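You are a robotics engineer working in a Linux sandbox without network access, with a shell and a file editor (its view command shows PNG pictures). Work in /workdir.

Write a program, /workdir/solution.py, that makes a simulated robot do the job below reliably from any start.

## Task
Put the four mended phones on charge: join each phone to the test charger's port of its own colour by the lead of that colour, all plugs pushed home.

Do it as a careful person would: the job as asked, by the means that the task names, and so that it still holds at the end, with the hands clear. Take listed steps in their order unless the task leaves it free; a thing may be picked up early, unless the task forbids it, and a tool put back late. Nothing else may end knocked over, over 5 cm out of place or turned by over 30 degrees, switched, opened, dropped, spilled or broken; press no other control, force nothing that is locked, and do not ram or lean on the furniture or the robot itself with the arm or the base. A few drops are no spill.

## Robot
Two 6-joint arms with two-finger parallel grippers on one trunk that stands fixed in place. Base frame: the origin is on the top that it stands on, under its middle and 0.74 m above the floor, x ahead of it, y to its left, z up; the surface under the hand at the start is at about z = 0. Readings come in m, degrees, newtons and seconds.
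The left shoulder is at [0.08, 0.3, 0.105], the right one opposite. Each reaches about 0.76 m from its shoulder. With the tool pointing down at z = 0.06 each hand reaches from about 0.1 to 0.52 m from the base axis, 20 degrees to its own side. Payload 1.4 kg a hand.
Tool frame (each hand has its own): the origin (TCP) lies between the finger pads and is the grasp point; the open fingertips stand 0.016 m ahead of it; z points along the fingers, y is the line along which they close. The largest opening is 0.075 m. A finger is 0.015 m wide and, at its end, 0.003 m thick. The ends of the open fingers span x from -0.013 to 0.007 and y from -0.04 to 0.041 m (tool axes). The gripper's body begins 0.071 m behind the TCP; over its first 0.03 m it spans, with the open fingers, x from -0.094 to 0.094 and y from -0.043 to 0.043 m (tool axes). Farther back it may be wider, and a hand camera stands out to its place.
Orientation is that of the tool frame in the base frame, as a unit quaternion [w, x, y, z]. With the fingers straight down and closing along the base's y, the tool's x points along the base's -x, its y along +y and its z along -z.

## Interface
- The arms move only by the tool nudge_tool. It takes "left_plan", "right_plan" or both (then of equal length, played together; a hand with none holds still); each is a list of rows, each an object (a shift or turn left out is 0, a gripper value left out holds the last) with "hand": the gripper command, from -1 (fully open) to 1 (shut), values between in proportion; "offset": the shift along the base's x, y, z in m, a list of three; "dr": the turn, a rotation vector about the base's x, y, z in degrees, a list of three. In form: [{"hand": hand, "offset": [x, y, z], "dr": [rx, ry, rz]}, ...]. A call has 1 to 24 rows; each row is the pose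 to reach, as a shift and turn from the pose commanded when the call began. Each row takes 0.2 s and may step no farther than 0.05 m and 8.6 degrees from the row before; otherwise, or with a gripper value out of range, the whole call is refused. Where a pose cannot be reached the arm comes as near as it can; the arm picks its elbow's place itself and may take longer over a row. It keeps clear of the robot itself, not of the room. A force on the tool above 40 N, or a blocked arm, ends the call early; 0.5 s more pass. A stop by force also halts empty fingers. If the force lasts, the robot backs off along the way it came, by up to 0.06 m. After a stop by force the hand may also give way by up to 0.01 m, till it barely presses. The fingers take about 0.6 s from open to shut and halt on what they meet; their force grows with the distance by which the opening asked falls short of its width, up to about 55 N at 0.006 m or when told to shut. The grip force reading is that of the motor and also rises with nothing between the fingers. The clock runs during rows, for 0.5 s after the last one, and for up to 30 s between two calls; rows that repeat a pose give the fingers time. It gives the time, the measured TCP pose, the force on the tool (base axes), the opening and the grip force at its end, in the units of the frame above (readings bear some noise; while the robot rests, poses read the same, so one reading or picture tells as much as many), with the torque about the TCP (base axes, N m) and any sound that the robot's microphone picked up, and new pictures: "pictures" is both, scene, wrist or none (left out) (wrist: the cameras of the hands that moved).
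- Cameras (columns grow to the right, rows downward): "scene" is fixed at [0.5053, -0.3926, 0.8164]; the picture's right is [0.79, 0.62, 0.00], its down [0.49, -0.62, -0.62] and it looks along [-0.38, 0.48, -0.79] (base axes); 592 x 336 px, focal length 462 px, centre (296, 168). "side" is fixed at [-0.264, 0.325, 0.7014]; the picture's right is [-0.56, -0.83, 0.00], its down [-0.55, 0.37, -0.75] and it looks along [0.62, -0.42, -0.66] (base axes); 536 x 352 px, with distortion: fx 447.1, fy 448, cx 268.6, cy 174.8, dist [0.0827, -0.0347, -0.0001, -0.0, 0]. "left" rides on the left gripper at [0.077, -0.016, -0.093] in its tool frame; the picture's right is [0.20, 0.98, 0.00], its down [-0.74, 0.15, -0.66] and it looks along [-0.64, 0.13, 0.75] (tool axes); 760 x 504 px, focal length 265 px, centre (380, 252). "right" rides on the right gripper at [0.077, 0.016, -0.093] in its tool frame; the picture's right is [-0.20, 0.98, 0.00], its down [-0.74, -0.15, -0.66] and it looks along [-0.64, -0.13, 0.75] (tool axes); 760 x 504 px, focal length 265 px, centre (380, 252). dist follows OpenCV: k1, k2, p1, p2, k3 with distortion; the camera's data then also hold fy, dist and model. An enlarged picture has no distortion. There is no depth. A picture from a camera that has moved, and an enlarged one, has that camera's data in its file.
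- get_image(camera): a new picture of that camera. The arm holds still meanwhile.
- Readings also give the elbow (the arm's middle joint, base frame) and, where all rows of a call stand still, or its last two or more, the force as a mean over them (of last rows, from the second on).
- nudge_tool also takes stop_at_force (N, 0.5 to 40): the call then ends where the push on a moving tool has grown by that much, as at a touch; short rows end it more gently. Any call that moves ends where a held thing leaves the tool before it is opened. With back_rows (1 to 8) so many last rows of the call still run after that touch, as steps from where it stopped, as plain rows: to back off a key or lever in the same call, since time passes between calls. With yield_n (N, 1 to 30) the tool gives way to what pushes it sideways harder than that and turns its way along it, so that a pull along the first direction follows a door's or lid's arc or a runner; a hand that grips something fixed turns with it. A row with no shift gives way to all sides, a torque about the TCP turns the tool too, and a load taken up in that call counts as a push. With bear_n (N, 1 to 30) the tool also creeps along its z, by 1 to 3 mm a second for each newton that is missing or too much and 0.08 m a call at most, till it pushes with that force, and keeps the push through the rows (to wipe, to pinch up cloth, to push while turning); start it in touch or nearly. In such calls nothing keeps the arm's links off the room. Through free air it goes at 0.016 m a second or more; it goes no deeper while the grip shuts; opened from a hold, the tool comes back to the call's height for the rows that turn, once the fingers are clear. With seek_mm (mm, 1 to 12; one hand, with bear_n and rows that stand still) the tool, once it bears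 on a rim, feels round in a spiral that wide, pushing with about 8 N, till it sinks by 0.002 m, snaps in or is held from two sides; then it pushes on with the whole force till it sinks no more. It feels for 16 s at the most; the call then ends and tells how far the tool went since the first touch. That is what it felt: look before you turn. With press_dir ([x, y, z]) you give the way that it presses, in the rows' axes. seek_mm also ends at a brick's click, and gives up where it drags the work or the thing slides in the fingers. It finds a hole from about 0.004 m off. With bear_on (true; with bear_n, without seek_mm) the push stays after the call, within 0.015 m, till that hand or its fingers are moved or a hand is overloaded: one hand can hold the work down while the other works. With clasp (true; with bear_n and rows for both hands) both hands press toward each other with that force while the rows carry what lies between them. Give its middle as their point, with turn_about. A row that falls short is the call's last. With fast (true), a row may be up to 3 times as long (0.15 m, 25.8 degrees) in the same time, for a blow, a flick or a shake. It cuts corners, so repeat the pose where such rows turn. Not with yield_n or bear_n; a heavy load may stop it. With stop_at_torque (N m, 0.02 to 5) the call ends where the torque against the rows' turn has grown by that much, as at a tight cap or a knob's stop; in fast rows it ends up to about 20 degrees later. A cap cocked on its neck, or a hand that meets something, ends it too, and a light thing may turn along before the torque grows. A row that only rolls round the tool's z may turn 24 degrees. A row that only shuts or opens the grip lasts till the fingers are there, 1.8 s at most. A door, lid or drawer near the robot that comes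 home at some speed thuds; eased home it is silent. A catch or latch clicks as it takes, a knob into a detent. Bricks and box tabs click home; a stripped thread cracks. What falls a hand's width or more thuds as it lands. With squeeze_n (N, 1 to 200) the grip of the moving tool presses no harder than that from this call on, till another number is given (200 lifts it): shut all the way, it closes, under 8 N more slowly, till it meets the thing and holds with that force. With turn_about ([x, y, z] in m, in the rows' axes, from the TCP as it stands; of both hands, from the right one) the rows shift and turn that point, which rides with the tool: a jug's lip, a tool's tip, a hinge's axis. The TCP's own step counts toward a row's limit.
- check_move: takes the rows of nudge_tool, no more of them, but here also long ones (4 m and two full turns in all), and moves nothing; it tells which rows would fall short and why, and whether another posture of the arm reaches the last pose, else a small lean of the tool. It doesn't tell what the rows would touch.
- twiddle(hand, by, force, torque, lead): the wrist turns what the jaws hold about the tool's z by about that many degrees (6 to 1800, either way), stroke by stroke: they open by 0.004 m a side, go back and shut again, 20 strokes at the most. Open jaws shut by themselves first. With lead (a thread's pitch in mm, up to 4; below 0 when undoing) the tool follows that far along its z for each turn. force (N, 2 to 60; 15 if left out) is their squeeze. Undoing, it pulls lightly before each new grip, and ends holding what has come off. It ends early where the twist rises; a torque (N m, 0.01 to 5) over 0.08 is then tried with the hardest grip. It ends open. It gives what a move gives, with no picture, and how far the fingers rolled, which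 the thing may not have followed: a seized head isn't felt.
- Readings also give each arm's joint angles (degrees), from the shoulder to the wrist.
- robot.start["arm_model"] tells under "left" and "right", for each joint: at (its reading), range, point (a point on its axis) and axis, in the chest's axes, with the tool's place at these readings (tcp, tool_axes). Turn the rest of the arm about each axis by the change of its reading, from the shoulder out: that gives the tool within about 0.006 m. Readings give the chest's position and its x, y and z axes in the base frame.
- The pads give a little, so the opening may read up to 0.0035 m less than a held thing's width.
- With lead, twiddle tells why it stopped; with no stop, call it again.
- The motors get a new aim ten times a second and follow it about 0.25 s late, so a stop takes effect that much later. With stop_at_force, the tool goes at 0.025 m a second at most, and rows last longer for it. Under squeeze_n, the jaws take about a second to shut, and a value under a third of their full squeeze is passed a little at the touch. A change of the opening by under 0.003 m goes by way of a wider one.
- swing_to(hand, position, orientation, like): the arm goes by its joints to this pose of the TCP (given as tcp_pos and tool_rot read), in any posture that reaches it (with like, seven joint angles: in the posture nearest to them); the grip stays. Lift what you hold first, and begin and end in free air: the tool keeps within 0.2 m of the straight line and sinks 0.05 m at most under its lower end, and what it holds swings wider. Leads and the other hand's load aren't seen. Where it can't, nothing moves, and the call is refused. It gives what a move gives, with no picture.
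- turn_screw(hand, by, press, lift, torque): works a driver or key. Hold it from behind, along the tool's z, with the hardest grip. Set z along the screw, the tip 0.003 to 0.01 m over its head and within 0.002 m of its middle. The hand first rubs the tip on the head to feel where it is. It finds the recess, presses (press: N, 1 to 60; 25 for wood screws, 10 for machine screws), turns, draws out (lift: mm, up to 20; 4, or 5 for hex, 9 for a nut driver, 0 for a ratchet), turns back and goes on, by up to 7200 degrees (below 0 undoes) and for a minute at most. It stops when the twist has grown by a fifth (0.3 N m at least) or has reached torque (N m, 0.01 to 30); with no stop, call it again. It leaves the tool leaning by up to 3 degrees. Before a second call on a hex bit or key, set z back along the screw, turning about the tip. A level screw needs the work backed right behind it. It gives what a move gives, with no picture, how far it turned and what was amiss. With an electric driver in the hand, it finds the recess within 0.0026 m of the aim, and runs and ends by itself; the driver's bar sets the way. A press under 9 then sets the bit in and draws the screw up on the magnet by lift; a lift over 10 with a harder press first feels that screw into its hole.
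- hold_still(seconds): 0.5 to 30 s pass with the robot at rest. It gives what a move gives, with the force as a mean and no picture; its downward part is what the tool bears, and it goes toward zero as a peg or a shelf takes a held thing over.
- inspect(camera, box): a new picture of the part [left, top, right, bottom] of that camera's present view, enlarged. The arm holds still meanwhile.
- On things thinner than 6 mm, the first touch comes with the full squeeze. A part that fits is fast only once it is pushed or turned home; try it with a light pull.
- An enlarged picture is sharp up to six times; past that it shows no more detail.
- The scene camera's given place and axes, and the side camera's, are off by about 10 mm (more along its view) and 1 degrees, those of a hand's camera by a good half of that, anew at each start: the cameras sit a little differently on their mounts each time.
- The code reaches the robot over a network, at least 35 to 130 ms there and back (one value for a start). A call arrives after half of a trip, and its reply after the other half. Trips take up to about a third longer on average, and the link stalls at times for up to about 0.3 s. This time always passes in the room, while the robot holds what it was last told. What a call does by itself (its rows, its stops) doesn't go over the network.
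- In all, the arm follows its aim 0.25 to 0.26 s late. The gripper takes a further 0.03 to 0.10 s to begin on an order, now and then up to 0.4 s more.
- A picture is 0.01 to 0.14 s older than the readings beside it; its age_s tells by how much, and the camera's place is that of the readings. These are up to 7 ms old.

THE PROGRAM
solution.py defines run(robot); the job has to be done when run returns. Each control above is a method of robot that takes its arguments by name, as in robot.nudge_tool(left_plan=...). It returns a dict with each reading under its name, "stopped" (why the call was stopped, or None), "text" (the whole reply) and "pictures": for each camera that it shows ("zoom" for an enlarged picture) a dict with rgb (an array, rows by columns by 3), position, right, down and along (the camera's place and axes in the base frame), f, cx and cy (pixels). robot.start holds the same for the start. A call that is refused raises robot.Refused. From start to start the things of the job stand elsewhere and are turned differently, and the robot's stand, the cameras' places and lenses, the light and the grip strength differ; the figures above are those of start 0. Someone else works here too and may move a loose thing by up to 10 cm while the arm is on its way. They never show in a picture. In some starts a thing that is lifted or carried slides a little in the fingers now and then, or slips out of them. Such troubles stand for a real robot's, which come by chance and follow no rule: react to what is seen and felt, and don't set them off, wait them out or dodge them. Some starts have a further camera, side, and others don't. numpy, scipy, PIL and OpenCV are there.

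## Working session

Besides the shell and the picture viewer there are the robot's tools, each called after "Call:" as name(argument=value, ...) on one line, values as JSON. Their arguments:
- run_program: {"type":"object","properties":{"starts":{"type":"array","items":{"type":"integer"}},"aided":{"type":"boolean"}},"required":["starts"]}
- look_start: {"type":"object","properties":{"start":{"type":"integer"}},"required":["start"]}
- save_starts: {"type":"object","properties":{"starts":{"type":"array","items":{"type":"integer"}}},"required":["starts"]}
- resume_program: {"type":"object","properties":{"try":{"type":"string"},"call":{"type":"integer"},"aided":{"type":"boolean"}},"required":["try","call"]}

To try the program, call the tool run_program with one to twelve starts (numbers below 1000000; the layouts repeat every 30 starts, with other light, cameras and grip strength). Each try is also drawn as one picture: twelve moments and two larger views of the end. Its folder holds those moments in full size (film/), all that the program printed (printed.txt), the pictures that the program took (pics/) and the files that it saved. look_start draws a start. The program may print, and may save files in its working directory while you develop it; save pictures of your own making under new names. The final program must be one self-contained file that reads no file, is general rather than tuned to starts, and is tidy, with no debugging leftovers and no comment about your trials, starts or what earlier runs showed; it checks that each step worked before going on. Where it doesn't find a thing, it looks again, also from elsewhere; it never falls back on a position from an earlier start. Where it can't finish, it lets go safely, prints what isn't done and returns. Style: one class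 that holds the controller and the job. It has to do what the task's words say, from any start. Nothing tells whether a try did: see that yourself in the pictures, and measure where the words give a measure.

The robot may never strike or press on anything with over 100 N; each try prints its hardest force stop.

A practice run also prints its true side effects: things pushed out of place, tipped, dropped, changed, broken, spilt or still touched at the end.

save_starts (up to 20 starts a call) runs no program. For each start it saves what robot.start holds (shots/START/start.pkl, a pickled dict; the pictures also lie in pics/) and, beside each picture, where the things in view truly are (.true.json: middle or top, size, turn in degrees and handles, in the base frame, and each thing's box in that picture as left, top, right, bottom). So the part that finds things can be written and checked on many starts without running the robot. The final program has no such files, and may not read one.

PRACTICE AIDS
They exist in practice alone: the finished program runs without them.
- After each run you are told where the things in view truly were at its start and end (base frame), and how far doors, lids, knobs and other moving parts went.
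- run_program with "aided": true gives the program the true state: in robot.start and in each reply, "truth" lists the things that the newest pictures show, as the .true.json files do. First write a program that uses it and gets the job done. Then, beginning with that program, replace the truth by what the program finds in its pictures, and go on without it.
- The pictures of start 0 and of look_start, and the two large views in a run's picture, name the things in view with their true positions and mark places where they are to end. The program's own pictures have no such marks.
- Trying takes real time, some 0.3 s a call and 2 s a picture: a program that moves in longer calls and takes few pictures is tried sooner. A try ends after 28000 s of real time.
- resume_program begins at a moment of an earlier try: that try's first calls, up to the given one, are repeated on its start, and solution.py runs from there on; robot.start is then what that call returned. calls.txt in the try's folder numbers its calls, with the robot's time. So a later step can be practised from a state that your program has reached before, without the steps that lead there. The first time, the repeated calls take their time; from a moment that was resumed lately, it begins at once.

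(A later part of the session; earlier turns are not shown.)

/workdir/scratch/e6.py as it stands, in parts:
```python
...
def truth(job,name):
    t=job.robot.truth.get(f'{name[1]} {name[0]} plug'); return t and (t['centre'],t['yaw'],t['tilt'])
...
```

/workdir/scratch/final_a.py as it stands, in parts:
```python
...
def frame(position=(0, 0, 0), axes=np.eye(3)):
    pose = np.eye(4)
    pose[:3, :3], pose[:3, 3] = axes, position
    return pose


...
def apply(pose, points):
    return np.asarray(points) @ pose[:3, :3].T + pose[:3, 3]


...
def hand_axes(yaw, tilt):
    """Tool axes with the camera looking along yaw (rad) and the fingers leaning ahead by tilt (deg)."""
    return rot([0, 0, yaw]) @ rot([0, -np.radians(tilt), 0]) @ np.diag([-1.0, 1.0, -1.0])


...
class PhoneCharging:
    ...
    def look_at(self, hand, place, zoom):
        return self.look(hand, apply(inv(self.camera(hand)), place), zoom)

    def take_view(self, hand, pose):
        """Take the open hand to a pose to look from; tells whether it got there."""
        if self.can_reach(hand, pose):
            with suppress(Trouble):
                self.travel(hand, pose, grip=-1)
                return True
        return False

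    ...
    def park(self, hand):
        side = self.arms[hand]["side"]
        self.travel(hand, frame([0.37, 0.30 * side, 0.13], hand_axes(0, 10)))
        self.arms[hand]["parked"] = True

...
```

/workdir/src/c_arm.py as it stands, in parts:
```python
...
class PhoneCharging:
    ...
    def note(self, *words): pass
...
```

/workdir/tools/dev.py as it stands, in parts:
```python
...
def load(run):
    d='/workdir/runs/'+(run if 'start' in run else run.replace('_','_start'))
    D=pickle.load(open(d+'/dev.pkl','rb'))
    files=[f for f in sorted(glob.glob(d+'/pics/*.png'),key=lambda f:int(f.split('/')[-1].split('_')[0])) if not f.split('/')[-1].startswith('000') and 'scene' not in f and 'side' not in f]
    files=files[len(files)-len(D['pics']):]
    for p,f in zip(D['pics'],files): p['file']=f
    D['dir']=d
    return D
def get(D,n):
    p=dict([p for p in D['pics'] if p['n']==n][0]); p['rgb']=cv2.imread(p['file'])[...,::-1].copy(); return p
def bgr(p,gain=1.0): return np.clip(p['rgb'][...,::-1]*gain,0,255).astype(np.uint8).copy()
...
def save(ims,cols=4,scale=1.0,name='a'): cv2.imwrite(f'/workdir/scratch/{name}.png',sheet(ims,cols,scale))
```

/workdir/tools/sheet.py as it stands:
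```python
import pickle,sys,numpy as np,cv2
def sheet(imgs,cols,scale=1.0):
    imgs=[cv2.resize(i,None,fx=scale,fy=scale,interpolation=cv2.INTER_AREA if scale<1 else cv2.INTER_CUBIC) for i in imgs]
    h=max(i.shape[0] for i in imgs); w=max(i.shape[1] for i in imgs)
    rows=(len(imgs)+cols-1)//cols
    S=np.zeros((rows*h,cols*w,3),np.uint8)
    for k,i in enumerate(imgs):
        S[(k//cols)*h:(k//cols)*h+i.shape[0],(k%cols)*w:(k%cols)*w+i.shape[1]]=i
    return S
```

View /workdir/scratch/a.png

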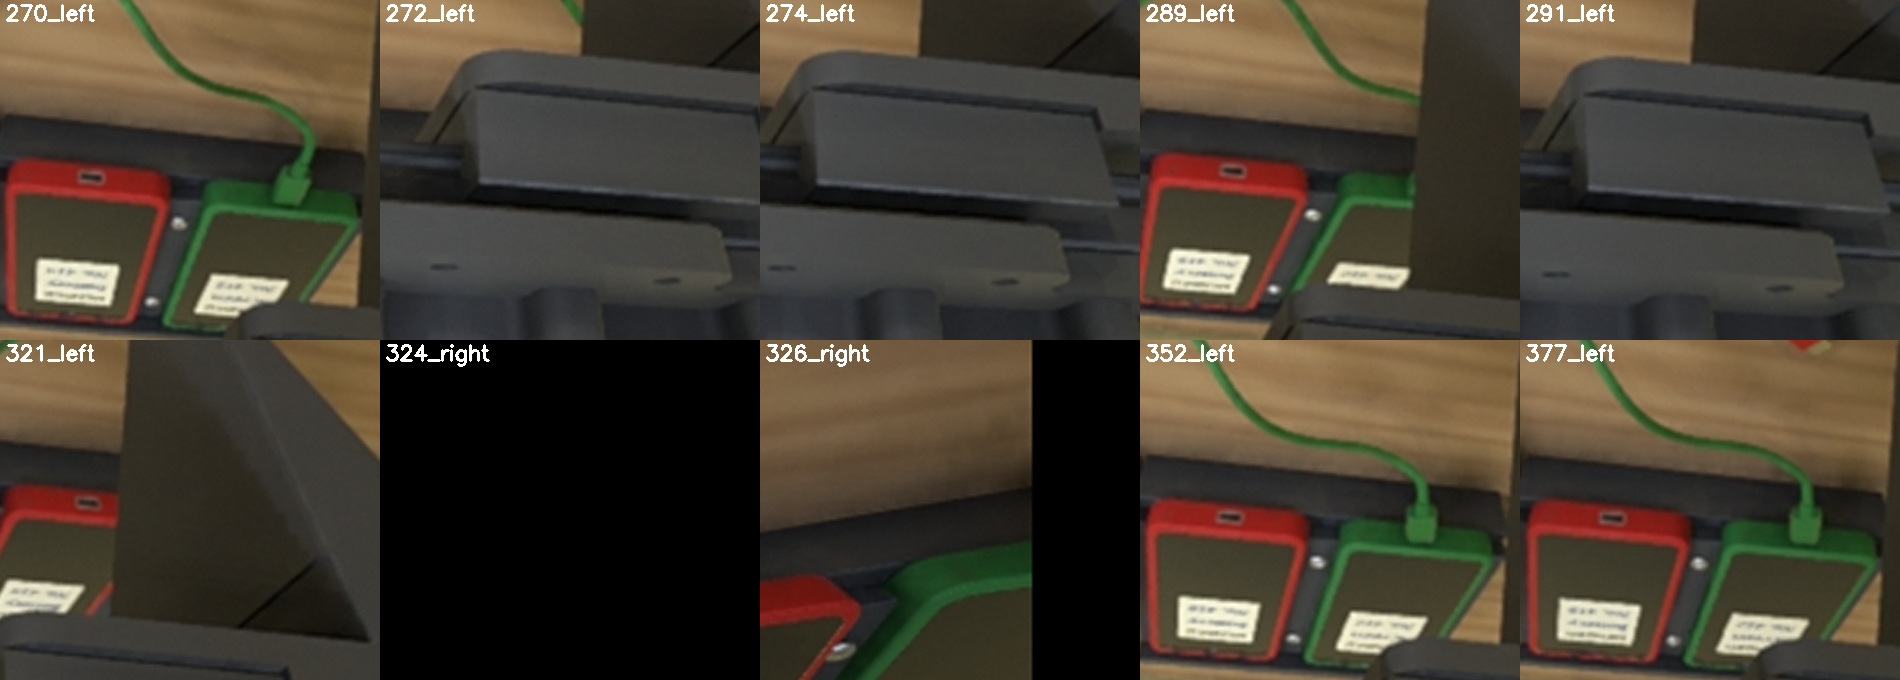

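```bash
cd /workdir && python3 - <<'E'
import cv2, numpy as np, json
d='runs/034_start155/pics/'
names=['293_zoom','300_zoom','307_zoom','324_right','326_right','329_zoom','332_zoom','337_zoom','341_zoom']
ims=[]
for n in names:
    im=cv2.resize(cv2.imread(d+n+'.png'),(600,398))
    cv2.putText(im,n,(5,20),0,0.7,(255,255,255),2)
    ims.append(im)
    print(n,json.load(open(d+n+'.json'))['position'])
cv2.imwrite('scratch/a.png',np.vstack([np.hstack(ims[i:i+3]) for i in (0,3,6)]))
E
```

```text
293_zoom [0.1085, 0.005, 0.0994]
300_zoom [0.109, 0.0141, 0.0734]
307_zoom [0.2615, -0.0009, 0.1115]
324_right [0.2521, -0.171, 0.1895]
326_right [0.2544, -0.0337, 0.1889]
329_zoom [0.247, 0.0248, 0.0978]
332_zoom [0.2441, 0.0318, 0.0704]
337_zoom [0.2673, -0.2131, 0.1067]
341_zoom [0.2899, -0.1904, 0.0873]
```

View /workdir/scratch/a.png

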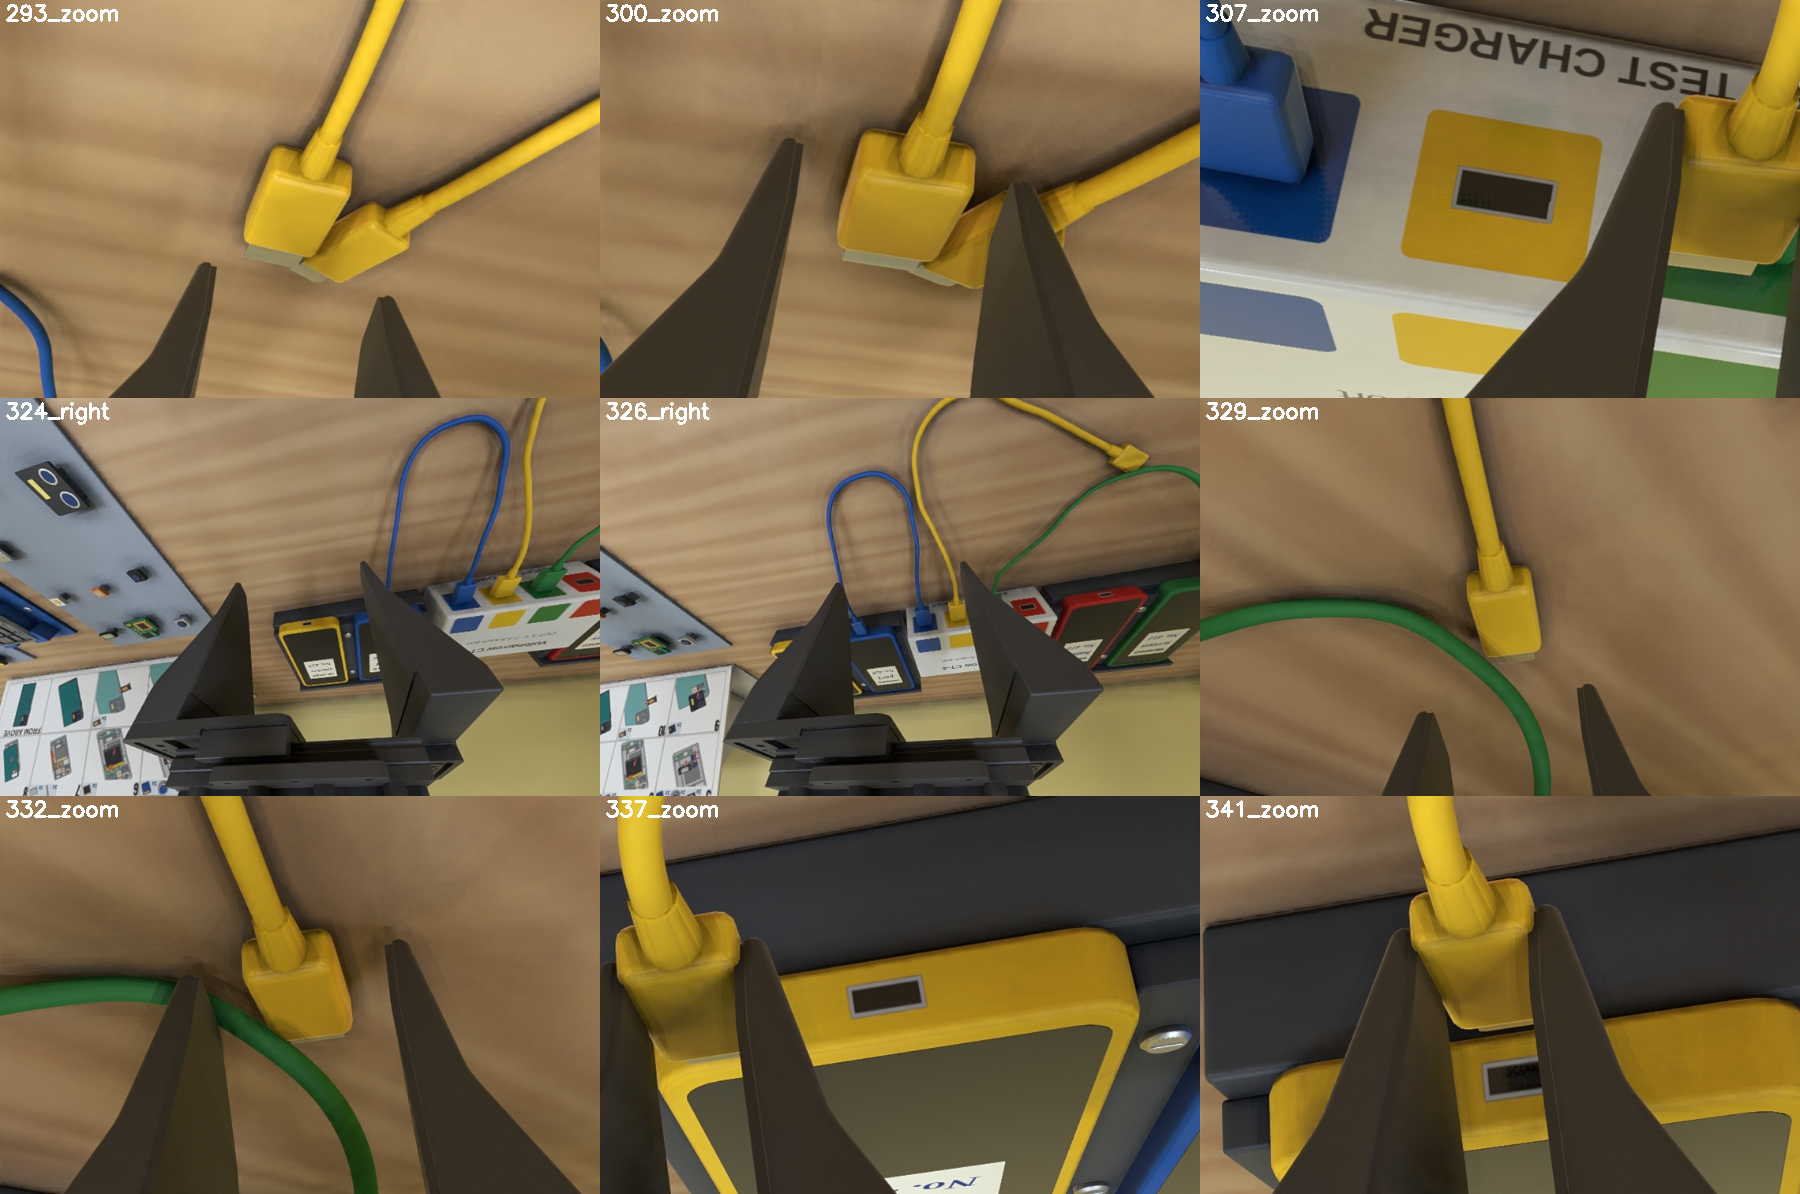

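```bash
cd /workdir && cat src/z_dev.py && cat scratch/e12.py && cat mk.sh && cat scratch/e16.py && ls runs | tail -40 | tr '\n' ' '
```

```text
import pickle, time, traceback, copy, os
np.set_printoptions(precision=2, suppress=True, linewidth=170)
LOG=open('log.txt','w'); print(os.getcwd(),file=LOG)
class Link:
    def __init__(self, robot): self._r=robot; self.n=0; self.start=robot.start; self.Refused=robot.Refused; self.truth={}
    def __getattr__(self, name):
        f=getattr(self._r,name)
        def g(**k):
            self.n+=1
            r=f(**k)
            for l in r.get('text','').split('\n'):
                if 'heard' in l: print(f"[{r.get('clock',0):.0f}|{self.n}] HEARD",l,file=LOG,flush=True)
            if r.get('truth'):
                t=r['truth']; t=t['things'] if isinstance(t,dict) else t
                self.truth={x['name']:x for x in t}
            return r
        return g
class Dev(PhoneCharging):
    def __init__(self, robot, resume=None):
        robot=Link(robot); self.pics=[]; self.marks={}
        if resume:
            n,st=pickle.load(open(f'/workdir/runs/{resume[0]}/dev.pkl','rb'))['marks'][resume[1]]
            self.__dict__.update(st); self.robot=robot; robot.n=n
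        else: super().__init__(robot)
    def note(self, *w): print(f"[{self.reading['clock']:.0f}|{self.robot.n}]", *w, file=LOG, flush=True)
    def look(self, *a, **k):
        pic = super().look(*a, **k)
        d={k: v for k, v in pic.items() if k!='rgb'}; d.update(mount=self.arms[pic['hand']]['mount'].copy(), clock=self.reading['clock'], n=self.robot.n, truth=self.robot.truth, width=self.reading[pic['hand']+'_grip_width'], held=copy.deepcopy(self.held))
        self.pics.append(d)
        return pic
    def state(self):
        st={k: v for k, v in self.__dict__.items() if k not in ('robot', 'pics', 'marks', 'survey')}
        st['reading']={k:v for k,v in st['reading'].items() if k!='pictures'}
        return copy.deepcopy(st)
    def mark(self, name):
        self.marks[name]=(self.robot.n,self.state()); self.note('MARK',name,self.robot.n)
    def note_checkpoint(self):
        self.mark(f'm{len(self.marks)}'); self.dump()
    def dump(self):
        pickle.dump(dict(pics=self.pics, state=self.state(), marks=self.marks), open('dev.pkl', 'wb'))
def fmt(T): return f"{T[:3,3]*1e3} {np.degrees(rotvec(T[:3,:3]))}"
RESUME=None
def run(robot):
    job = Dev(robot, RESUME)
    try: experiment(job)
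    except Exception as e: traceback.print_exc(file=LOG); LOG.flush(); print('EXC',repr(e)[:80])
    job.dump()
def tr(job,colour,cam='scene',box=None):
    if cam: job.robot.inspect(camera=cam,box=box) if box else job.robot.get_image(camera=cam)
    out=[]
    for k in (f'narrow {colour} plug',f'wide {colour} plug'):
        t=job.robot.truth.get(k); out.append(t and f"{(np.array(t['centre'])*1e3).astype(int)} yaw {t.get('yaw',0)+90:.0f} tilt {t.get('tilt')} z {t.get('foot_top_z')}")
    job.note('   TRUE',*out)
def experiment(job):
    if RESUME: job.survey=lambda: None
    else:
        survey=job.survey
        def s(): survey(); del job.survey; job.mark('survey')
        job.survey=s
    job.run(); job.__dict__.pop('survey',None); job.mark('end')
#!/bin/bash
cd /workdir; cat src/[a-y]_*.py src/z_dev.py "$@" > solution.py; python3 -m py_compile solution.py; date
def experiment(job):
    if RESUME: job.survey=lambda: None
    else:
        survey=job.survey
        def s(): survey(); del job.survey; job.mark('survey')
        job.survey=s
    job.run(); job.__dict__.pop('survey',None); job.mark('end')
# simulated faults, to practise the recovery
class Dev(Dev):
    def rng(self):
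        if 'g' not in self.__dict__: self.g=np.random.default_rng(int(self.robot.start['pictures']['left']['rgb'].sum())%100000); self.left={'drop':2,'slide':2,'move':1}
        return self.g
    def due(self,what,p):
        if self.rng().random()<p and self.left[what]>0: self.left[what]-=1; return True
    def carry(self,*poses):
        hand=self.held['hand']
        if self.due('drop',0.14):
            share=self.g.choice([0.0,0.3,0.6,1.0]); mid=between(self.tool(hand),poses[-1],share)
            PhoneCharging.carry(self,mid if share in (0,1) else raised(mid,CARRY_HEIGHT))
            self.note('NOTE drop',share,fmt(self.tool(hand))); self.open_to(hand,0.035); self.send(hand,[self.arms[hand]['aim']]*4,grip=1)
        elif self.due('slide',0.14):
            d=np.r_[self.g.uniform(-5,5),0,self.g.uniform(-4,4)]/1e3; a=self.g.uniform(-8,8)
            self.held['pose']=self.held['pose']@frame(d,rot([0,np.radians(a),0])); self.note('NOTE slide',d*1e3,round(a))
        return PhoneCharging.carry(self,*poses)
    def make(self,name,berth):
        if self.due('move',0.1):
            d=self.g.uniform(-0.06,0.06,2); p=frame([min(d[0],0),d[1],0])@self.plugs[name]
            if self.grip_for(name,p,berth and berth[name]): self.plugs[name]=p; self.note('NOTE moved',d*1e3)
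        return PhoneCharging.make(self,name,berth)
030_start79 030_start82 030_start84 030_start86 030_start87 030_start88 030_start89 031_start79 032_start100 032_start101 032_start102 032_start103 032_start104 032_start107 032_start109 032_start115 032_start117 032_start90 032_start91 032_start92 033_start126 033_start127 033_start128 033_start129 033_start132 033_start135 033_start136 033_start138 034_start141 034_start143 034_start144 034_start150 034_start152 034_start155 034_start160 034_start162 034_start167 034_start169 034_start176 034_start177 
```

```bash
cd /workdir && cat runs/*/log.txt runs/*/printed.txt 2>/dev/null | grep -iE "sound|heard|snap|click|thud|pop|crack" | sed -E 's/[-0-9.]+//g' | cut -c1-200 | sort | uniq -c | sort -rn | head -20; cat fin.py; cat tools/ed.py
```

```text
    276 [|] HEARD heard: snap
     89 [|]   press  [    ] [   ] ['heard: snap']
     69 [|]   press  [   ] [   ] ['heard: snap']
     68 [|]   press  [    ] [    ] ['heard: snap']
     52 [|]   press  [    ] [  ] ['heard: snap']
     39 [|]   press  [  ] [    ] ['heard: snap']
     39 [|]   press  [   ] [  ] ['heard: snap']
     39 [|]   press  [     ] [   ] ['heard: snap']
     32 [|]   press  [   ] [    ] ['heard: snap']
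     29 [|]   press  [  ] [   ] ['heard: snap']
     27 [|]   press  [    ] [     ] ['heard: snap']
     21 [|]   press  [     ] [    ] ['heard: snap']
     16 [|]   press  [     ] [  ] ['heard: snap']
     11 [|]   press  [  ] [  ] ['heard: snap']
     11 [|]   press  [  ] [     ] ['heard: snap']
      5 [|]   press  [    ] [      ] ['heard: snap']
      4 [|]   press  [      ] [   ] ['heard: snap']
      4 [|]   press  [      ] [    ] ['heard: snap']
      3 [|]   press  [   ] [     ] ['heard: snap']
      2 [|]   press  [   ] [      ] ['heard: snap']
#!/usr/bin/env python3
"""Build the tidy single file from src/, leaving out the development notes."""
import ast,glob,re,sys
text=''.join(open(f).read() for f in sorted(glob.glob('/workdir/src/[a-y]_*.py')))
lines=text.split('\n'); drop=set()
for n in ast.walk(ast.parse(text)):
    call=isinstance(n,ast.Expr) and isinstance(n.value,ast.Call) and getattr(n.value.func,'attr','') in ('note','note_checkpoint')
    if call or isinstance(n,ast.FunctionDef) and n.name in ('note','note_checkpoint'): drop|=set(range(n.lineno-1,n.end_lineno))
text='\n'.join(l for k,l in enumerate(lines) if k not in drop)
text=re.sub(r'\n\n\n+(    )',r'\n\n\1',text)
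tree=ast.parse(text); names=[n.id for n in ast.walk(tree) if isinstance(n,ast.Name) and isinstance(n.ctx,ast.Load)]+[n.attr for n in ast.walk(tree) if isinstance(n,ast.Attribute) and isinstance(n.ctx,ast.Load)]
for n in ast.walk(tree):
    if isinstance(n,ast.FunctionDef):
        if n.name not in names and n.name!='__init__': print('unused def',n.name)
        loc={m.id for m in ast.walk(n) if isinstance(m,ast.Name) and isinstance(m.ctx,ast.Load)}
        for m in ast.walk(n):
            if isinstance(m,ast.Name) and isinstance(m.ctx,ast.Store) and m.id not in loc and m.id!='_': print('unused local',n.name,m.id)
            if isinstance(m,ast.arg) and m.arg not in loc and m.arg!='self': print('unused arg',n.name,m.arg)
    if isinstance(n,ast.Attribute) and isinstance(n.ctx,ast.Store) and n.attr not in names: print('unused attr',n.attr)
for n in tree.body:
    for name in ([t.id for t in n.targets] if isinstance(n,ast.Assign) else [a.asname or a.name for a in n.names] if isinstance(n,(ast.Import,ast.ImportFrom)) else []):
        if name not in names: print('unused',name)
for k,l in enumerate(text.split('\n')):
    if len(l)>120: print('long',k+1,len(l),l.strip()[:60])
open(sys.argv[1] if len(sys.argv)>1 else '/workdir/solution.py','w').write(text); print(len(text.split('\n')),'lines')
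def sub(p,*pairs):
    p='/workdir/src/'+p; s=open(p).read()
    for a,b in pairs:
        assert s.count(a)==1,(p,a,s.count(a)); s=s.replace(a,b)
    open(p,'w').write(s)
def block(p,a,b,new):
    p='/workdir/src/'+p; s=open(p).read(); i=s.index(a); j=s.index(b,i+1) if b else len(s); open(p,'w').write(s[:i]+new+s[j:])
```

```bash
cd /workdir && ./mk.sh scratch/e12.py && cat tools/sm.py tools/mv.py && grep -n "self.note" src/[a-y]_*.py | cut -c1-170
```

```text
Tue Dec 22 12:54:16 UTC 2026
#!/usr/bin/env python3
"""sm.py cols scale RUN:n,n,n RUN:n ... : pictures at or before call numbers (upright)"""
exec(open('/workdir/tools/dev.py').read())
ims=[]
for a in sys.argv[3:]:
    r,ns=a.split(':'); D=load(r)
    for n in ns.split(','):
        n=max(p['n'] for p in D['pics'] if p['n']<=int(n))
        p=get(D,n); im=bgr(p,min(1.6,150/p['rgb'].mean()))[::-1,::-1].copy(); cv2.putText(im,f'{r}:{n}',(5,28),0,1,(255,255,255),2); ims.append(im)
save(ims,int(sys.argv[1]),float(sys.argv[2]))
#!/usr/bin/env python3
"""compact move list: mv.py RUN [starts]"""
import sys,glob,re
for f in sorted(glob.glob(f'/workdir/runs/{sys.argv[1]}_start*/log.txt'),key=lambda f:int(f.split('start')[1].split('/')[0])):
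    s=f.split('start')[1].split('/')[0]
    if len(sys.argv)>2 and s not in sys.argv[2:]: continue
    out=[]
    for l in open(f):
        w=l.split()
        if len(w)<2: continue
        n=w[0].strip('[]').split('|')[-1]
        if w[1]=='MOVE':
            v=[[float(x) for x in g.split()] for g in re.findall(r'\[([^\]|]*)\]',l.split(']',1)[1])]
            out.append(f"\n  {n} {w[2][0]}{'' if w[2][-2:]=='25' else w[2].lstrip('leftright')}:{w[3][2].upper()}{w[4][1]}({v[0][0]:.0f},{v[0][1]:.0f},{v[1][2]:.0f})"+(f">({v[2][0]:.0f},{v[2][1]:.0f},{v[3][2]:.0f})" if len(v)>2 else ''))
        elif w[1]=='TRY': out.append('IN' if 'True' in l else 'miss')
        elif w[1] in('TROUBLE','SEND','LOST','NOTE'): out.append(f'!{n} '+' '.join(w[2:])[:60])
        elif 'Error' in l or 'Trouble:' in l: out.append('\n  '+l.strip()[:150])
    print('==',s,' '.join(out).replace('\n  ',' | ') if len(sys.argv)<=2 else ' '.join(out))
src/c_arm.py:153:                self.note("SEND", reply["stopped"], reply["text"])
src/c_arm.py:280:            self.note("fingers", hand, (place - arm["read_mount"][:3, 3]) * 1e3, (ends[1] - ends[0]) * 1e3)
src/c_arm.py:344:        self.note("calib", len(self.sightings), np.degrees(x[:6]), x[6:9] * 1e3, np.degrees(x[9:15]), x[15:18] * 1e3,
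src/d_job.py:25:        self.note("   crossings", [(u, l, (p * 1e3).round().tolist()) for u, l, p in self.crossings])
src/d_job.py:39:                    self.note_plug((colour, kind), pose, score - 0.5 * gap(pose, pic["pose"])[0])
src/d_job.py:45:        self.note("   sees", name, round(score, 2), fmt(pose))
src/d_job.py:128:        self.note("  close", round(score, 2), (round(share, 2), fmt(pic["pose"] @ pose)), *[f"{f[0]:.2f}" for f in fits])
src/d_job.py:141:            self.note("  fork", colour, count)
src/d_job.py:156:            self.note("  hover", (self.tool(hand) - hover)[:3, 3] * 1e3)
src/d_job.py:160:        self.note("  landed", (self.tool(hand) - pose)[:3, 3] * 1e3)
src/d_job.py:175:            self.note("  down", off * 1e3, fmt(inv(plug @ grip) @ self.tool(hand)))
src/d_job.py:187:        self.note("  shut", self.reading.get(hand + "_mean force"))
src/d_job.py:200:        self.note("  width", width)
src/d_job.py:219:        self.note("  held", fit and (round(fit["share"], 2), round(np.linalg.norm(slip) * 1e3, 1), fmt(inv(guess) @ fit["pose"])))
src/d_job.py:261:        self.note("MOVE", hand + "T", name, fmt(plug), "->", fmt(goal @ inv(hold) @ plug), fmt(hold), tilt)
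src/d_job.py:272:            self.note("  width", self.reading[hand + "_grip_width"])
src/d_job.py:298:            self.note("  port", found and round(found[1] * 1e3), fit and (round(fit["share"], 2), fmt(inv(port) @ pic["pose"] @ fit["pose"])))
src/d_job.py:314:        self.note("  sight", found and (round(found[1] * 1e3), fmt(inv(port) @ pic["pose"] @ found[0])))
src/d_job.py:317:        self.note("    nose", fmt(inv(port) @ self.nose()))
src/d_job.py:340:            self.note("    gate", fmt(inv(port) @ self.nose()))
src/d_job.py:353:        self.note("  touch", fmt(inv(port) @ self.nose()))
src/d_job.py:367:            self.note("  press", force, fmt(inv(port) @ self.nose()), [l for l in self.reading["text"].split("\n") if "heard" in l])
src/d_job.py:375:                self.note("  press", force, fmt(inv(port) @ self.nose()), [l for l in self.reading["text"].split("\n") if "heard" in l])
src/d_job.py:378:        self.note("  rest", fmt(inv(port) @ self.nose()))
src/d_job.py:390:            self.note("TRY", hand, name, (y, z), self.snapped)
src/e_plan.py:250:        self.note("PLAN", order, aside, free)
src/e_plan.py:256:        self.note("  costs", [(round(move[0], 1), move[1]) for move in moves])
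src/e_plan.py:271:            self.note("MOVE", grip and grip[0] + str(int(grip[1])), name, fmt(self.plugs[name]), "->", place is not None and fmt(place))
src/e_plan.py:282:            self.note("TROUBLE", trouble)
src/e_plan.py:332:            self.note_checkpoint()
```

Call:
run_program(starts=[155], aided=false)

```text
start 155: the program ran to its end; ended at 757 s after 378 calls; force stops 0; side effects: none; picture: runs/035_start155/film.png
truly, at the start (base frame, m): green lead middle [0.319, -0.069, 0.002]; wide green plug middle [0.393, -0.011, 0.004], turned -74.0 degrees; narrow green plug middle [0.413, -0.08, 0.004], turned -74.0 degrees; red lead middle [0.328, 0.189, 0.002]; wide red plug middle [0.411, 0.144, 0.004], turned -95.0 degrees; narrow red plug middle [0.418, 0.216, 0.004], turned -95.0 degrees; blue lead middle [0.285, -0.284, 0.002]; wide blue plug middle [0.335, -0.207, 0.004], turned -52.0 degrees; narrow blue plug middle [0.379, -0.264, 0.004], turned -52.0 degrees; yellow lead middle [0.26, 0.059, 0.002]; wide yellow plug middle [0.353, 0.074, 0.004], turned -59.0 degrees; narrow yellow plug middle [0.316, 0.135, 0.004], turned -59.0 degrees; large camera middle [0.415, -0.359, 0.016], turned -86.0 degrees; small camera middle [0.339, -0.359, 0.016], turned -90.0 degrees; green phone middle [0.509, 0.225, 0.031], turned -90.0 degrees; logic board middle [0.415, -0.415, 0.015], turned -86.0 degrees
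truly, at the end (base frame, m): green lead middle [0.361, 0.128, 0.024]; wide green plug middle [0.423, 0.028, 0.031], turned -90.0 degrees; narrow green plug middle [0.423, 0.225, 0.031], turned -90.0 degrees; red lead middle [0.337, 0.083, 0.013]; wide red plug middle [0.422, 0.065, 0.03], turned -93.0 degrees; narrow red plug middle [0.39, 0.033, 0.004], turned -147.0 degrees; blue lead middle [0.338, -0.075, 0.015]; wide blue plug middle [0.423, -0.044, 0.031], turned -90.0 degrees; narrow blue plug middle [0.423, -0.117, 0.031], turned -90.0 degrees; yellow lead middle [0.359, -0.117, 0.027]; wide yellow plug middle [0.423, -0.008, 0.031], turned -90.0 degrees; narrow yellow plug middle [0.423, -0.205, 0.031], turned -90.0 degrees; small camera middle [0.339, -0.359, 0.016], turned -90.0 degrees; large camera middle [0.415, -0.359, 0.016], turned -86.0 degrees; selfie camera middle [0.349, -0.415, 0.015], turned -85.0 degrees; camera bezel middle [0.257, -0.359, 0.015], turned -90.0 degrees
Stopped: too many attempts have failed.
Not plugged in: narrow red.
```

```bash
cd /workdir && python3 tools/mv.py 035 155; cat tools/ov.py | head -30
```

```text
== 155 
  41 l:Yw(342,81,36)>(234,29,2) 
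  59 l:Rw(402,150,-9)>(218,-97,2) 
  80 l:Gw(385,-5,18) IN 
  102 l:Gn(402,-63,-9) IN 
  146 r:Bw(334,-199,36) IN 
  168 r:Bn(362,-188,-45) miss IN 
  198 r:Rn(227,69,27)>(217,-61,2) !209 the fingers do not get round the plug 
  214 r:Rn(228,68,27)>(217,-61,2) 
  235 l:Yw(227,27,0) !247 the fingers do not get round the plug 
  252 l:Yw(229,33,0) IN 
  285 r:Yn(289,139,72) IN 
  309 l:Rw(217,-104,18) IN 
  332 l:Rn(371,41,-63) !334 another lead is between the fingers 
  337 rT:Rn(379,37,-54)>(289,37,-54) !344 another lead is between the fingers 
  348 l:Rn(380,35,-54) !351 another lead is between the fingers 
  354 rT:Rn(381,37,-54)>(291,37,-54) !360 another lead is between the fingers 
  364 l:Rn(383,35,-54) !367 another lead is between the fingers 
  370 lT:Rn(383,38,-54)>(293,38,-54) !374 another lead is between the fingers
#!/usr/bin/env python3
"""ov.py cols scale RUN:n,n,.. : top views merged from the overlook pictures taken just before each call number"""
import os
exec(open('/workdir/tools/dev.py').read())
def top(D,pics,sc=int(os.environ.get("SC",1000))):
    st=D['state']; c=np.mean([p[:3,3] for p in st['ports'].values()],0)
    y,x=np.meshgrid(c[1]+0.31-np.arange(int(0.62*sc))/sc, c[0]+0.02-np.arange(int(0.30*sc))/sc)
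    P=np.stack([x,y,0*x+0.004],-1); out=np.zeros(x.shape+(3,),np.uint8); best=np.full(x.shape,1e9)
    for p in pics:
        L=apply(inv(p['pose']),P); u=project(p,L); ok=in_picture(p,u)&(L[...,2]>0.02)
        rgb=sample(p['rgb'].astype(np.float32),u); d=np.linalg.norm(P-p['pose'][:3,3],axis=-1)+1e3*(sample(finger_mask(p).astype(np.float32),u)>0.5)
        sel=ok&(d<best); out[sel]=rgb[sel][:,::-1]; best[sel]=d[sel]
    return out
ims=[]
for a in sys.argv[3:]:
    r,ns=a.split(':'); D=load(r)
    for n in ns.split(','):
        pics=[]
        for p in [p for p in D['pics'] if p['n']<=int(n)][::-1]:
            if p['f']<400: pics.append(get(D,p['n']))
            elif pics: break
        im=top(D,pics); cv2.putText(im,f'{r}:{n}',(5,25),0,0.8,(255,255,255),2); ims.append(im)
save(ims,int(sys.argv[1]),float(sys.argv[2]))
```

View /workdir/runs/035_start155/film.png

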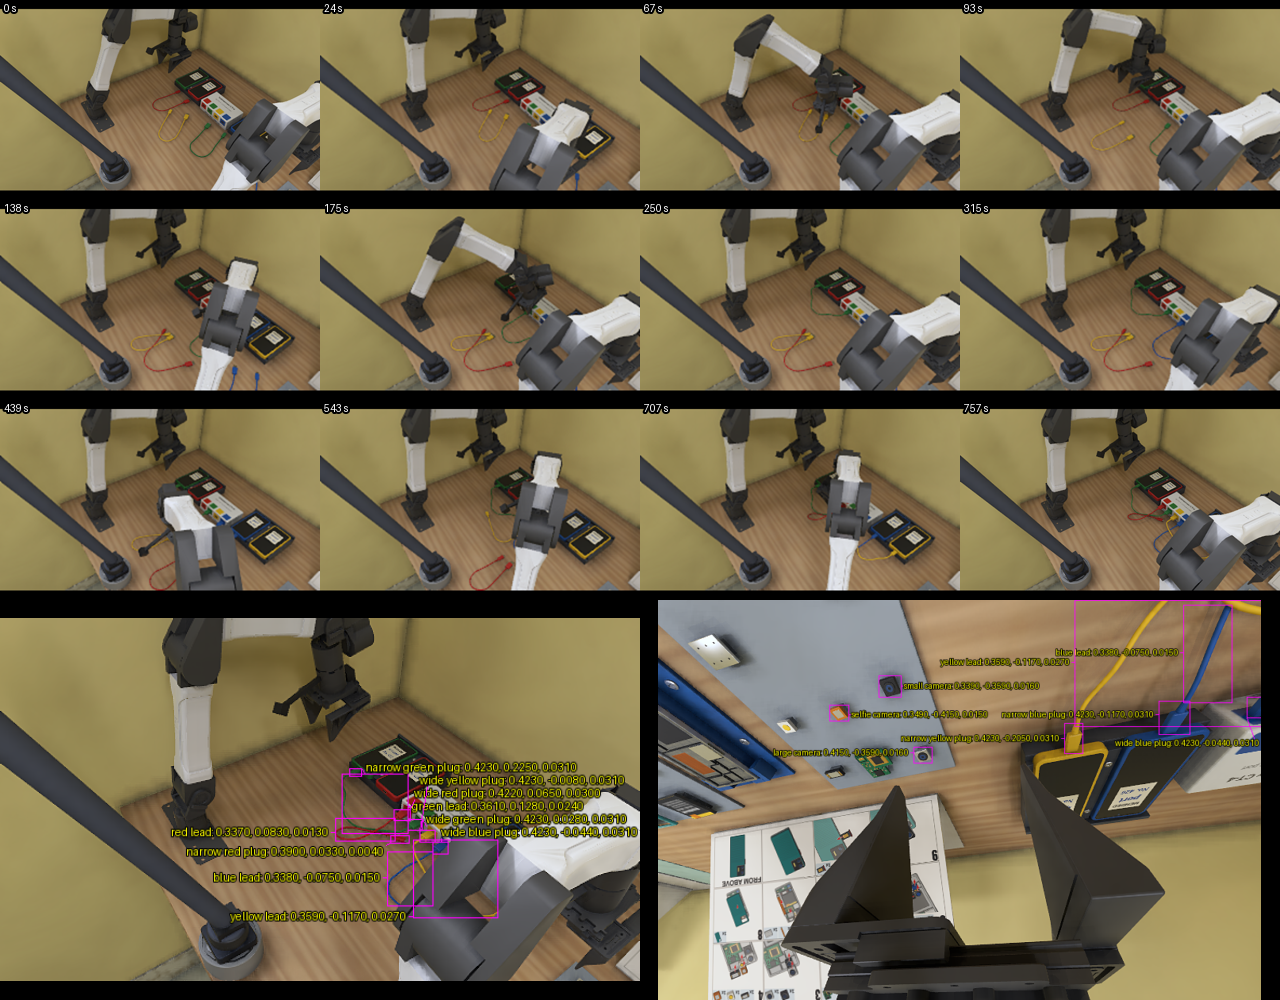

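```bash
cd /workdir && SC=950 python3 tools/ov.py 3 1 035_start155:41,59,80,198,235,285,309,332,354
```

```text
(no output)
```

View /workdir/scratch/a.png

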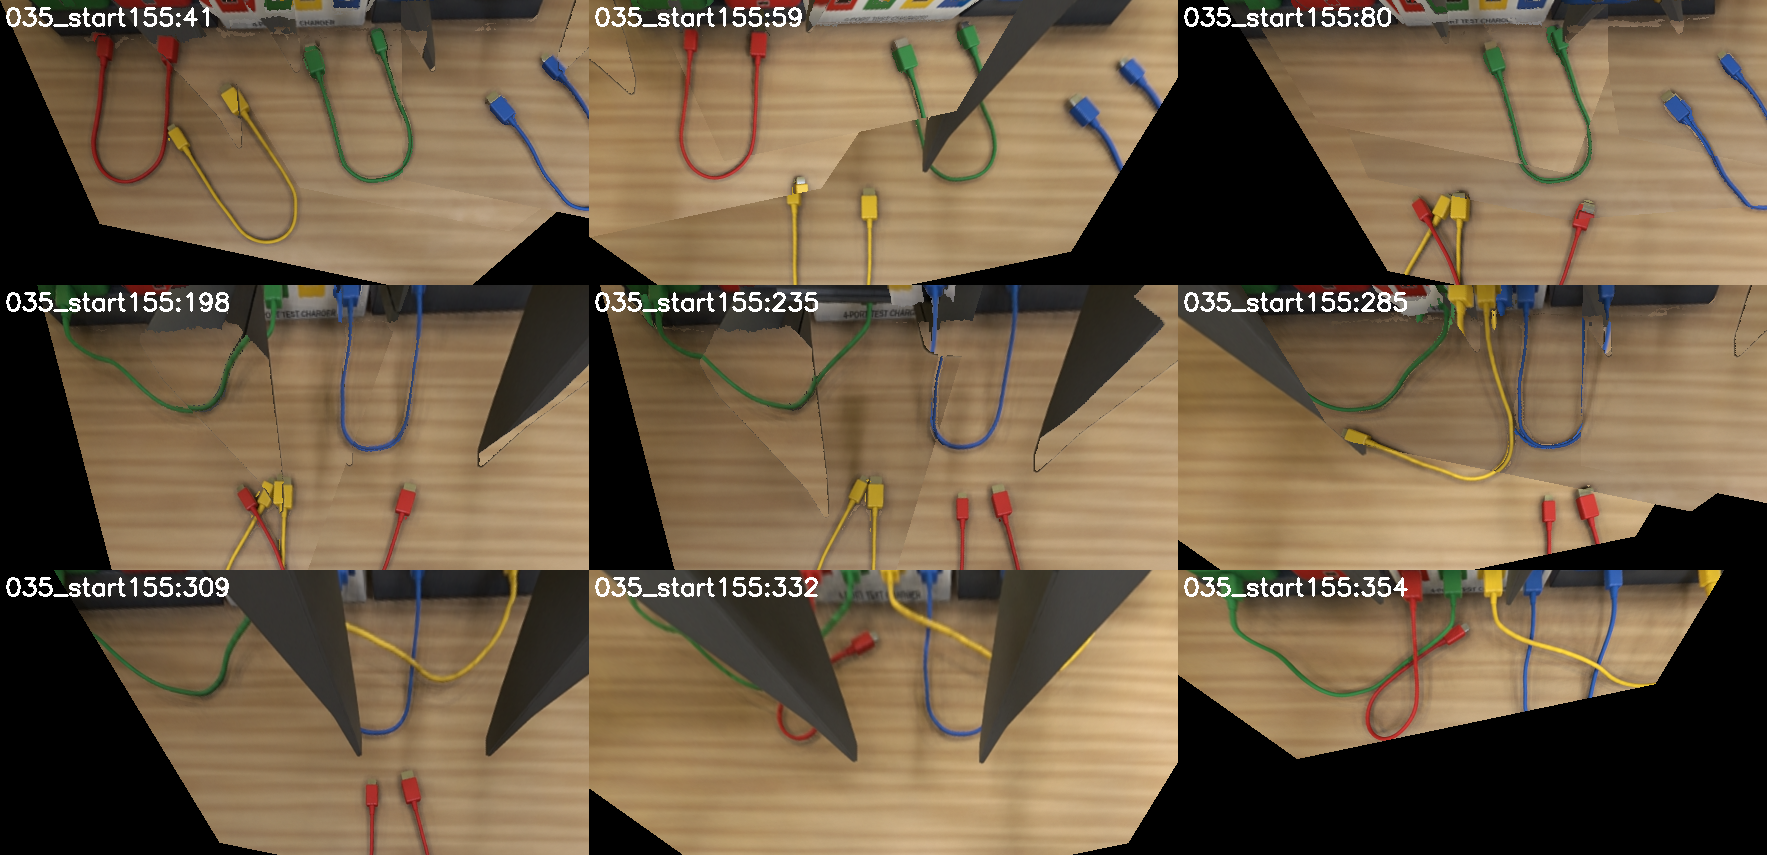

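```bash
cd /workdir && cat > scratch/e17.py <<'E'
RESUME=('035_start155','end')
def experiment(job):
    for name in (('red','wide'),('green','wide'),('green','narrow'),('yellow','wide'),('blue','wide'),('blue','narrow'),('yellow','narrow')):
        port=job.ports[name]; hand='left' if port[1,3]>0.0 else 'right'
        for back,h,tilt in ((0.04,0.085,25),(0.01,0.085,10),(-0.01,0.085,0)):
            pose=frame([port[0,3]-back,port[1,3],h],hand_axes(0,tilt))
            if job.take_view(hand,pose):
                job.look_at(hand,apply(port,[-0.008,0,0]),6)
                t=job.robot.truth.get(f'{name[1]} {name[0]} plug')
                job.note('VIEW',name,back,tilt,t and {k:v for k,v in t.items() if k not in('name','box')})
    job.park(hand)
E
./mk.sh scratch/e17.py; cat tools/dev.py
```

```text
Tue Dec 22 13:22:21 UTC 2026
import sys,pickle,time,json,glob; sys.path.insert(0,'/workdir/tools')
from sheet import *
exec(''.join(open(_f).read() for _f in sorted(glob.glob('/workdir/src/[a-y]_*.py'))))
np.set_printoptions(precision=2,suppress=True,linewidth=170)
def fmt(T): return f"{T[:3,3]*1e3} {np.degrees(rotvec(T[:3,:3]))}"
def load(run):
    d='/workdir/runs/'+(run if 'start' in run else run.replace('_','_start'))
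    D=pickle.load(open(d+'/dev.pkl','rb'))
    files=[f for f in sorted(glob.glob(d+'/pics/*.png'),key=lambda f:int(f.split('/')[-1].split('_')[0])) if not f.split('/')[-1].startswith('000') and 'scene' not in f and 'side' not in f]
    files=files[len(files)-len(D['pics']):]
    for p,f in zip(D['pics'],files): p['file']=f
    D['dir']=d
    return D
def get(D,n):
    p=dict([p for p in D['pics'] if p['n']==n][0]); p['rgb']=cv2.imread(p['file'])[...,::-1].copy(); return p
def bgr(p,gain=1.0): return np.clip(p['rgb'][...,::-1]*gain,0,255).astype(np.uint8).copy()
def poly(img,pts,col=(255,255,255),closed=True): cv2.polylines(img,[(np.asarray(pts)*16).astype(np.int32)],closed,col,1,cv2.LINE_AA,4)
def dots(img,pts,col=(0,255,255)):
    for u in pts: cv2.circle(img,tuple((u*16).astype(int)),16,col,-1,cv2.LINE_AA,4)
def crop(img,u,h=120):
    u=np.asarray(u).astype(int); P=cv2.copyMakeBorder(img,h,h,h,h,0); return P[u[1]:u[1]+2*h,u[0]:u[0]+2*h]
def save(ims,cols=4,scale=1.0,name='a'): cv2.imwrite(f'/workdir/scratch/{name}.png',sheet(ims,cols,scale))
```

Call:
resume_program(try="035_start155", call=378, aided=true)

```text
start 155: the program ran to its end; ended at 803 s after 34 calls; force stops 0; side effects: none; picture: runs/036_start155/film.png
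truly, at the start (base frame, m): green lead middle [0.319, -0.069, 0.002]; wide green plug middle [0.393, -0.011, 0.004], turned -74.0 degrees; narrow green plug middle [0.413, -0.08, 0.004], turned -74.0 degrees; red lead middle [0.328, 0.189, 0.002]; wide red plug middle [0.411, 0.144, 0.004], turned -95.0 degrees; narrow red plug middle [0.418, 0.216, 0.004], turned -95.0 degrees; blue lead middle [0.285, -0.284, 0.002]; wide blue plug middle [0.335, -0.207, 0.004], turned -52.0 degrees; narrow blue plug middle [0.379, -0.264, 0.004], turned -52.0 degrees; yellow lead middle [0.26, 0.059, 0.002]; wide yellow plug middle [0.353, 0.074, 0.004], turned -59.0 degrees; narrow yellow plug middle [0.316, 0.135, 0.004], turned -59.0 degrees; large camera middle [0.415, -0.359, 0.016], turned -86.0 degrees; small camera middle [0.339, -0.359, 0.016], turned -90.0 degrees; green phone middle [0.509, 0.225, 0.031], turned -90.0 degrees; logic board middle [0.415, -0.415, 0.015], turned -86.0 degrees
truly, at the end (base frame, m): green lead middle [0.361, 0.128, 0.024]; wide green plug middle [0.423, 0.028, 0.031], turned -90.0 degrees; narrow green plug middle [0.423, 0.225, 0.031], turned -90.0 degrees; red lead middle [0.337, 0.083, 0.013]; wide red plug middle [0.422, 0.065, 0.03], turned -93.0 degrees; narrow red plug middle [0.39, 0.033, 0.004], turned -147.0 degrees; blue lead middle [0.338, -0.075, 0.015]; wide blue plug middle [0.423, -0.044, 0.031], turned -90.0 degrees; narrow blue plug middle [0.423, -0.117, 0.031], turned -90.0 degrees; yellow lead middle [0.359, -0.117, 0.027]; wide yellow plug middle [0.423, -0.008, 0.031], turned -90.0 degrees; narrow yellow plug middle [0.423, -0.205, 0.031], turned -90.0 degrees; small camera middle [0.339, -0.359, 0.016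], turned -90.0 degrees; large camera middle [0.415, -0.359, 0.016], turned -86.0 degrees; selfie camera middle [0.349, -0.415, 0.015], turned -85.0 degrees; logic board middle [0.415, -0.415, 0.015], turned -86.0 degrees
```

```bash
cd /workdir && grep VIEW runs/036_start155/log.txt | cut -c1-260; python3 - <<'E'
exec(open('/workdir/tools/dev.py').read())
D=load('036_start155'); ims=[]
for p in D['pics']:
    p=get(D,p['n']); im=bgr(p)[100:400,200:560].copy(); cv2.putText(im,str(p['n']),(5,25),0,0.8,(255,255,255),2); ims.append(im)
save(ims,5,1.0)
E
```

```text
[760|380] VIEW ('red', 'wide') 0.04 25 {'centre': [0.422, 0.065, 0.03], 'size': [0.016, 0.008, 0.042], 'yaw': -93.0, 'tilt': 95, 'foot_top_z': [0.024, 0.036]}
[762|382] VIEW ('red', 'wide') 0.01 10 {'centre': [0.422, 0.065, 0.03], 'size': [0.016, 0.008, 0.042], 'yaw': -93.0, 'tilt': 95, 'foot_top_z': [0.024, 0.036]}
[764|384] VIEW ('green', 'wide') 0.04 25 {'centre': [0.423, 0.028, 0.031], 'size': [0.016, 0.008, 0.042], 'yaw': -90.0, 'tilt': 91, 'foot_top_z': [0.026, 0.035]}
[767|386] VIEW ('green', 'wide') 0.01 10 {'centre': [0.423, 0.028, 0.031], 'size': [0.016, 0.008, 0.042], 'yaw': -90.0, 'tilt': 91, 'foot_top_z': [0.026, 0.035]}
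[770|388] VIEW ('green', 'narrow') 0.04 25 {'centre': [0.423, 0.225, 0.031], 'size': [0.012, 0.007, 0.038], 'yaw': -90.0, 'tilt': 90, 'foot_top_z': [0.027, 0.034]}
[772|390] VIEW ('green', 'narrow') 0.01 10 {'centre': [0.423, 0.225, 0.031], 'size': [0.012, 0.007, 0.038], 'yaw': -90.0, 'tilt': 90, 'foot_top_z': [0.027, 0.034]}
[774|392] VIEW ('green', 'narrow') -0.01 0 {'centre': [0.423, 0.225, 0.031], 'size': [0.012, 0.007, 0.038], 'yaw': -90.0, 'tilt': 90, 'foot_top_z': [0.027, 0.034]}
[778|394] VIEW ('yellow', 'wide') 0.04 25 {'centre': [0.423, -0.008, 0.031], 'size': [0.016, 0.008, 0.042], 'yaw': -90.0, 'tilt': 90, 'foot_top_z': [0.027, 0.035]}
[780|396] VIEW ('yellow', 'wide') 0.01 10 {'centre': [0.423, -0.008, 0.031], 'size': [0.016, 0.008, 0.042], 'yaw': -90.0, 'tilt': 90, 'foot_top_z': [0.027, 0.035]}
[787|399] VIEW ('blue', 'wide') 0.04 25 {'centre': [0.423, -0.044, 0.031], 'size': [0.016, 0.008, 0.042], 'yaw': -90.0, 'tilt': 91, 'foot_top_z': [0.026, 0.035]}
[790|401] VIEW ('blue', 'wide') 0.01 10 {'centre': [0.423, -0.044, 0.031], 'size': [0.016, 0.008, 0.042], 'yaw': -90.0, 'tilt': 91, 'foot_top_z': [0.026, 0.035]}
[792|403] VIEW ('blue', 'narrow') 0.04 25 {'centre': [0.423, -0.117, 0.031], 'size': [0.012, 0.007, 0.038], 'yaw': -90.0, 'tilt': 91, 'foot_top_z': [0.027, 0.035]}
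[794|405] VIEW ('blue', 'narrow') 0.01 10 {'centre': [0.423, -0.117, 0.031], 'size': [0.012, 0.007, 0.038], 'yaw': -90.0, 'tilt': 91, 'foot_top_z': [0.027, 0.035]}
[796|407] VIEW ('yellow', 'narrow') 0.04 25 {'centre': [0.423, -0.205, 0.031], 'size': [0.012, 0.007, 0.038], 'yaw': -90.0, 'tilt': 90, 'foot_top_z': [0.027, 0.035]}
[798|409] VIEW ('yellow', 'narrow') 0.01 10 {'centre': [0.423, -0.205, 0.031], 'size': [0.012, 0.007, 0.038], 'yaw': -90.0, 'tilt': 90, 'foot_top_z': [0.027, 0.035]}
[800|411] VIEW ('yellow', 'narrow') -0.01 0 {'centre': [0.423, -0.205, 0.031], 'size': [0.012, 0.007, 0.038], 'yaw': -90.0, 'tilt': 90, 'foot_top_z': [0.027, 0.035]}
```

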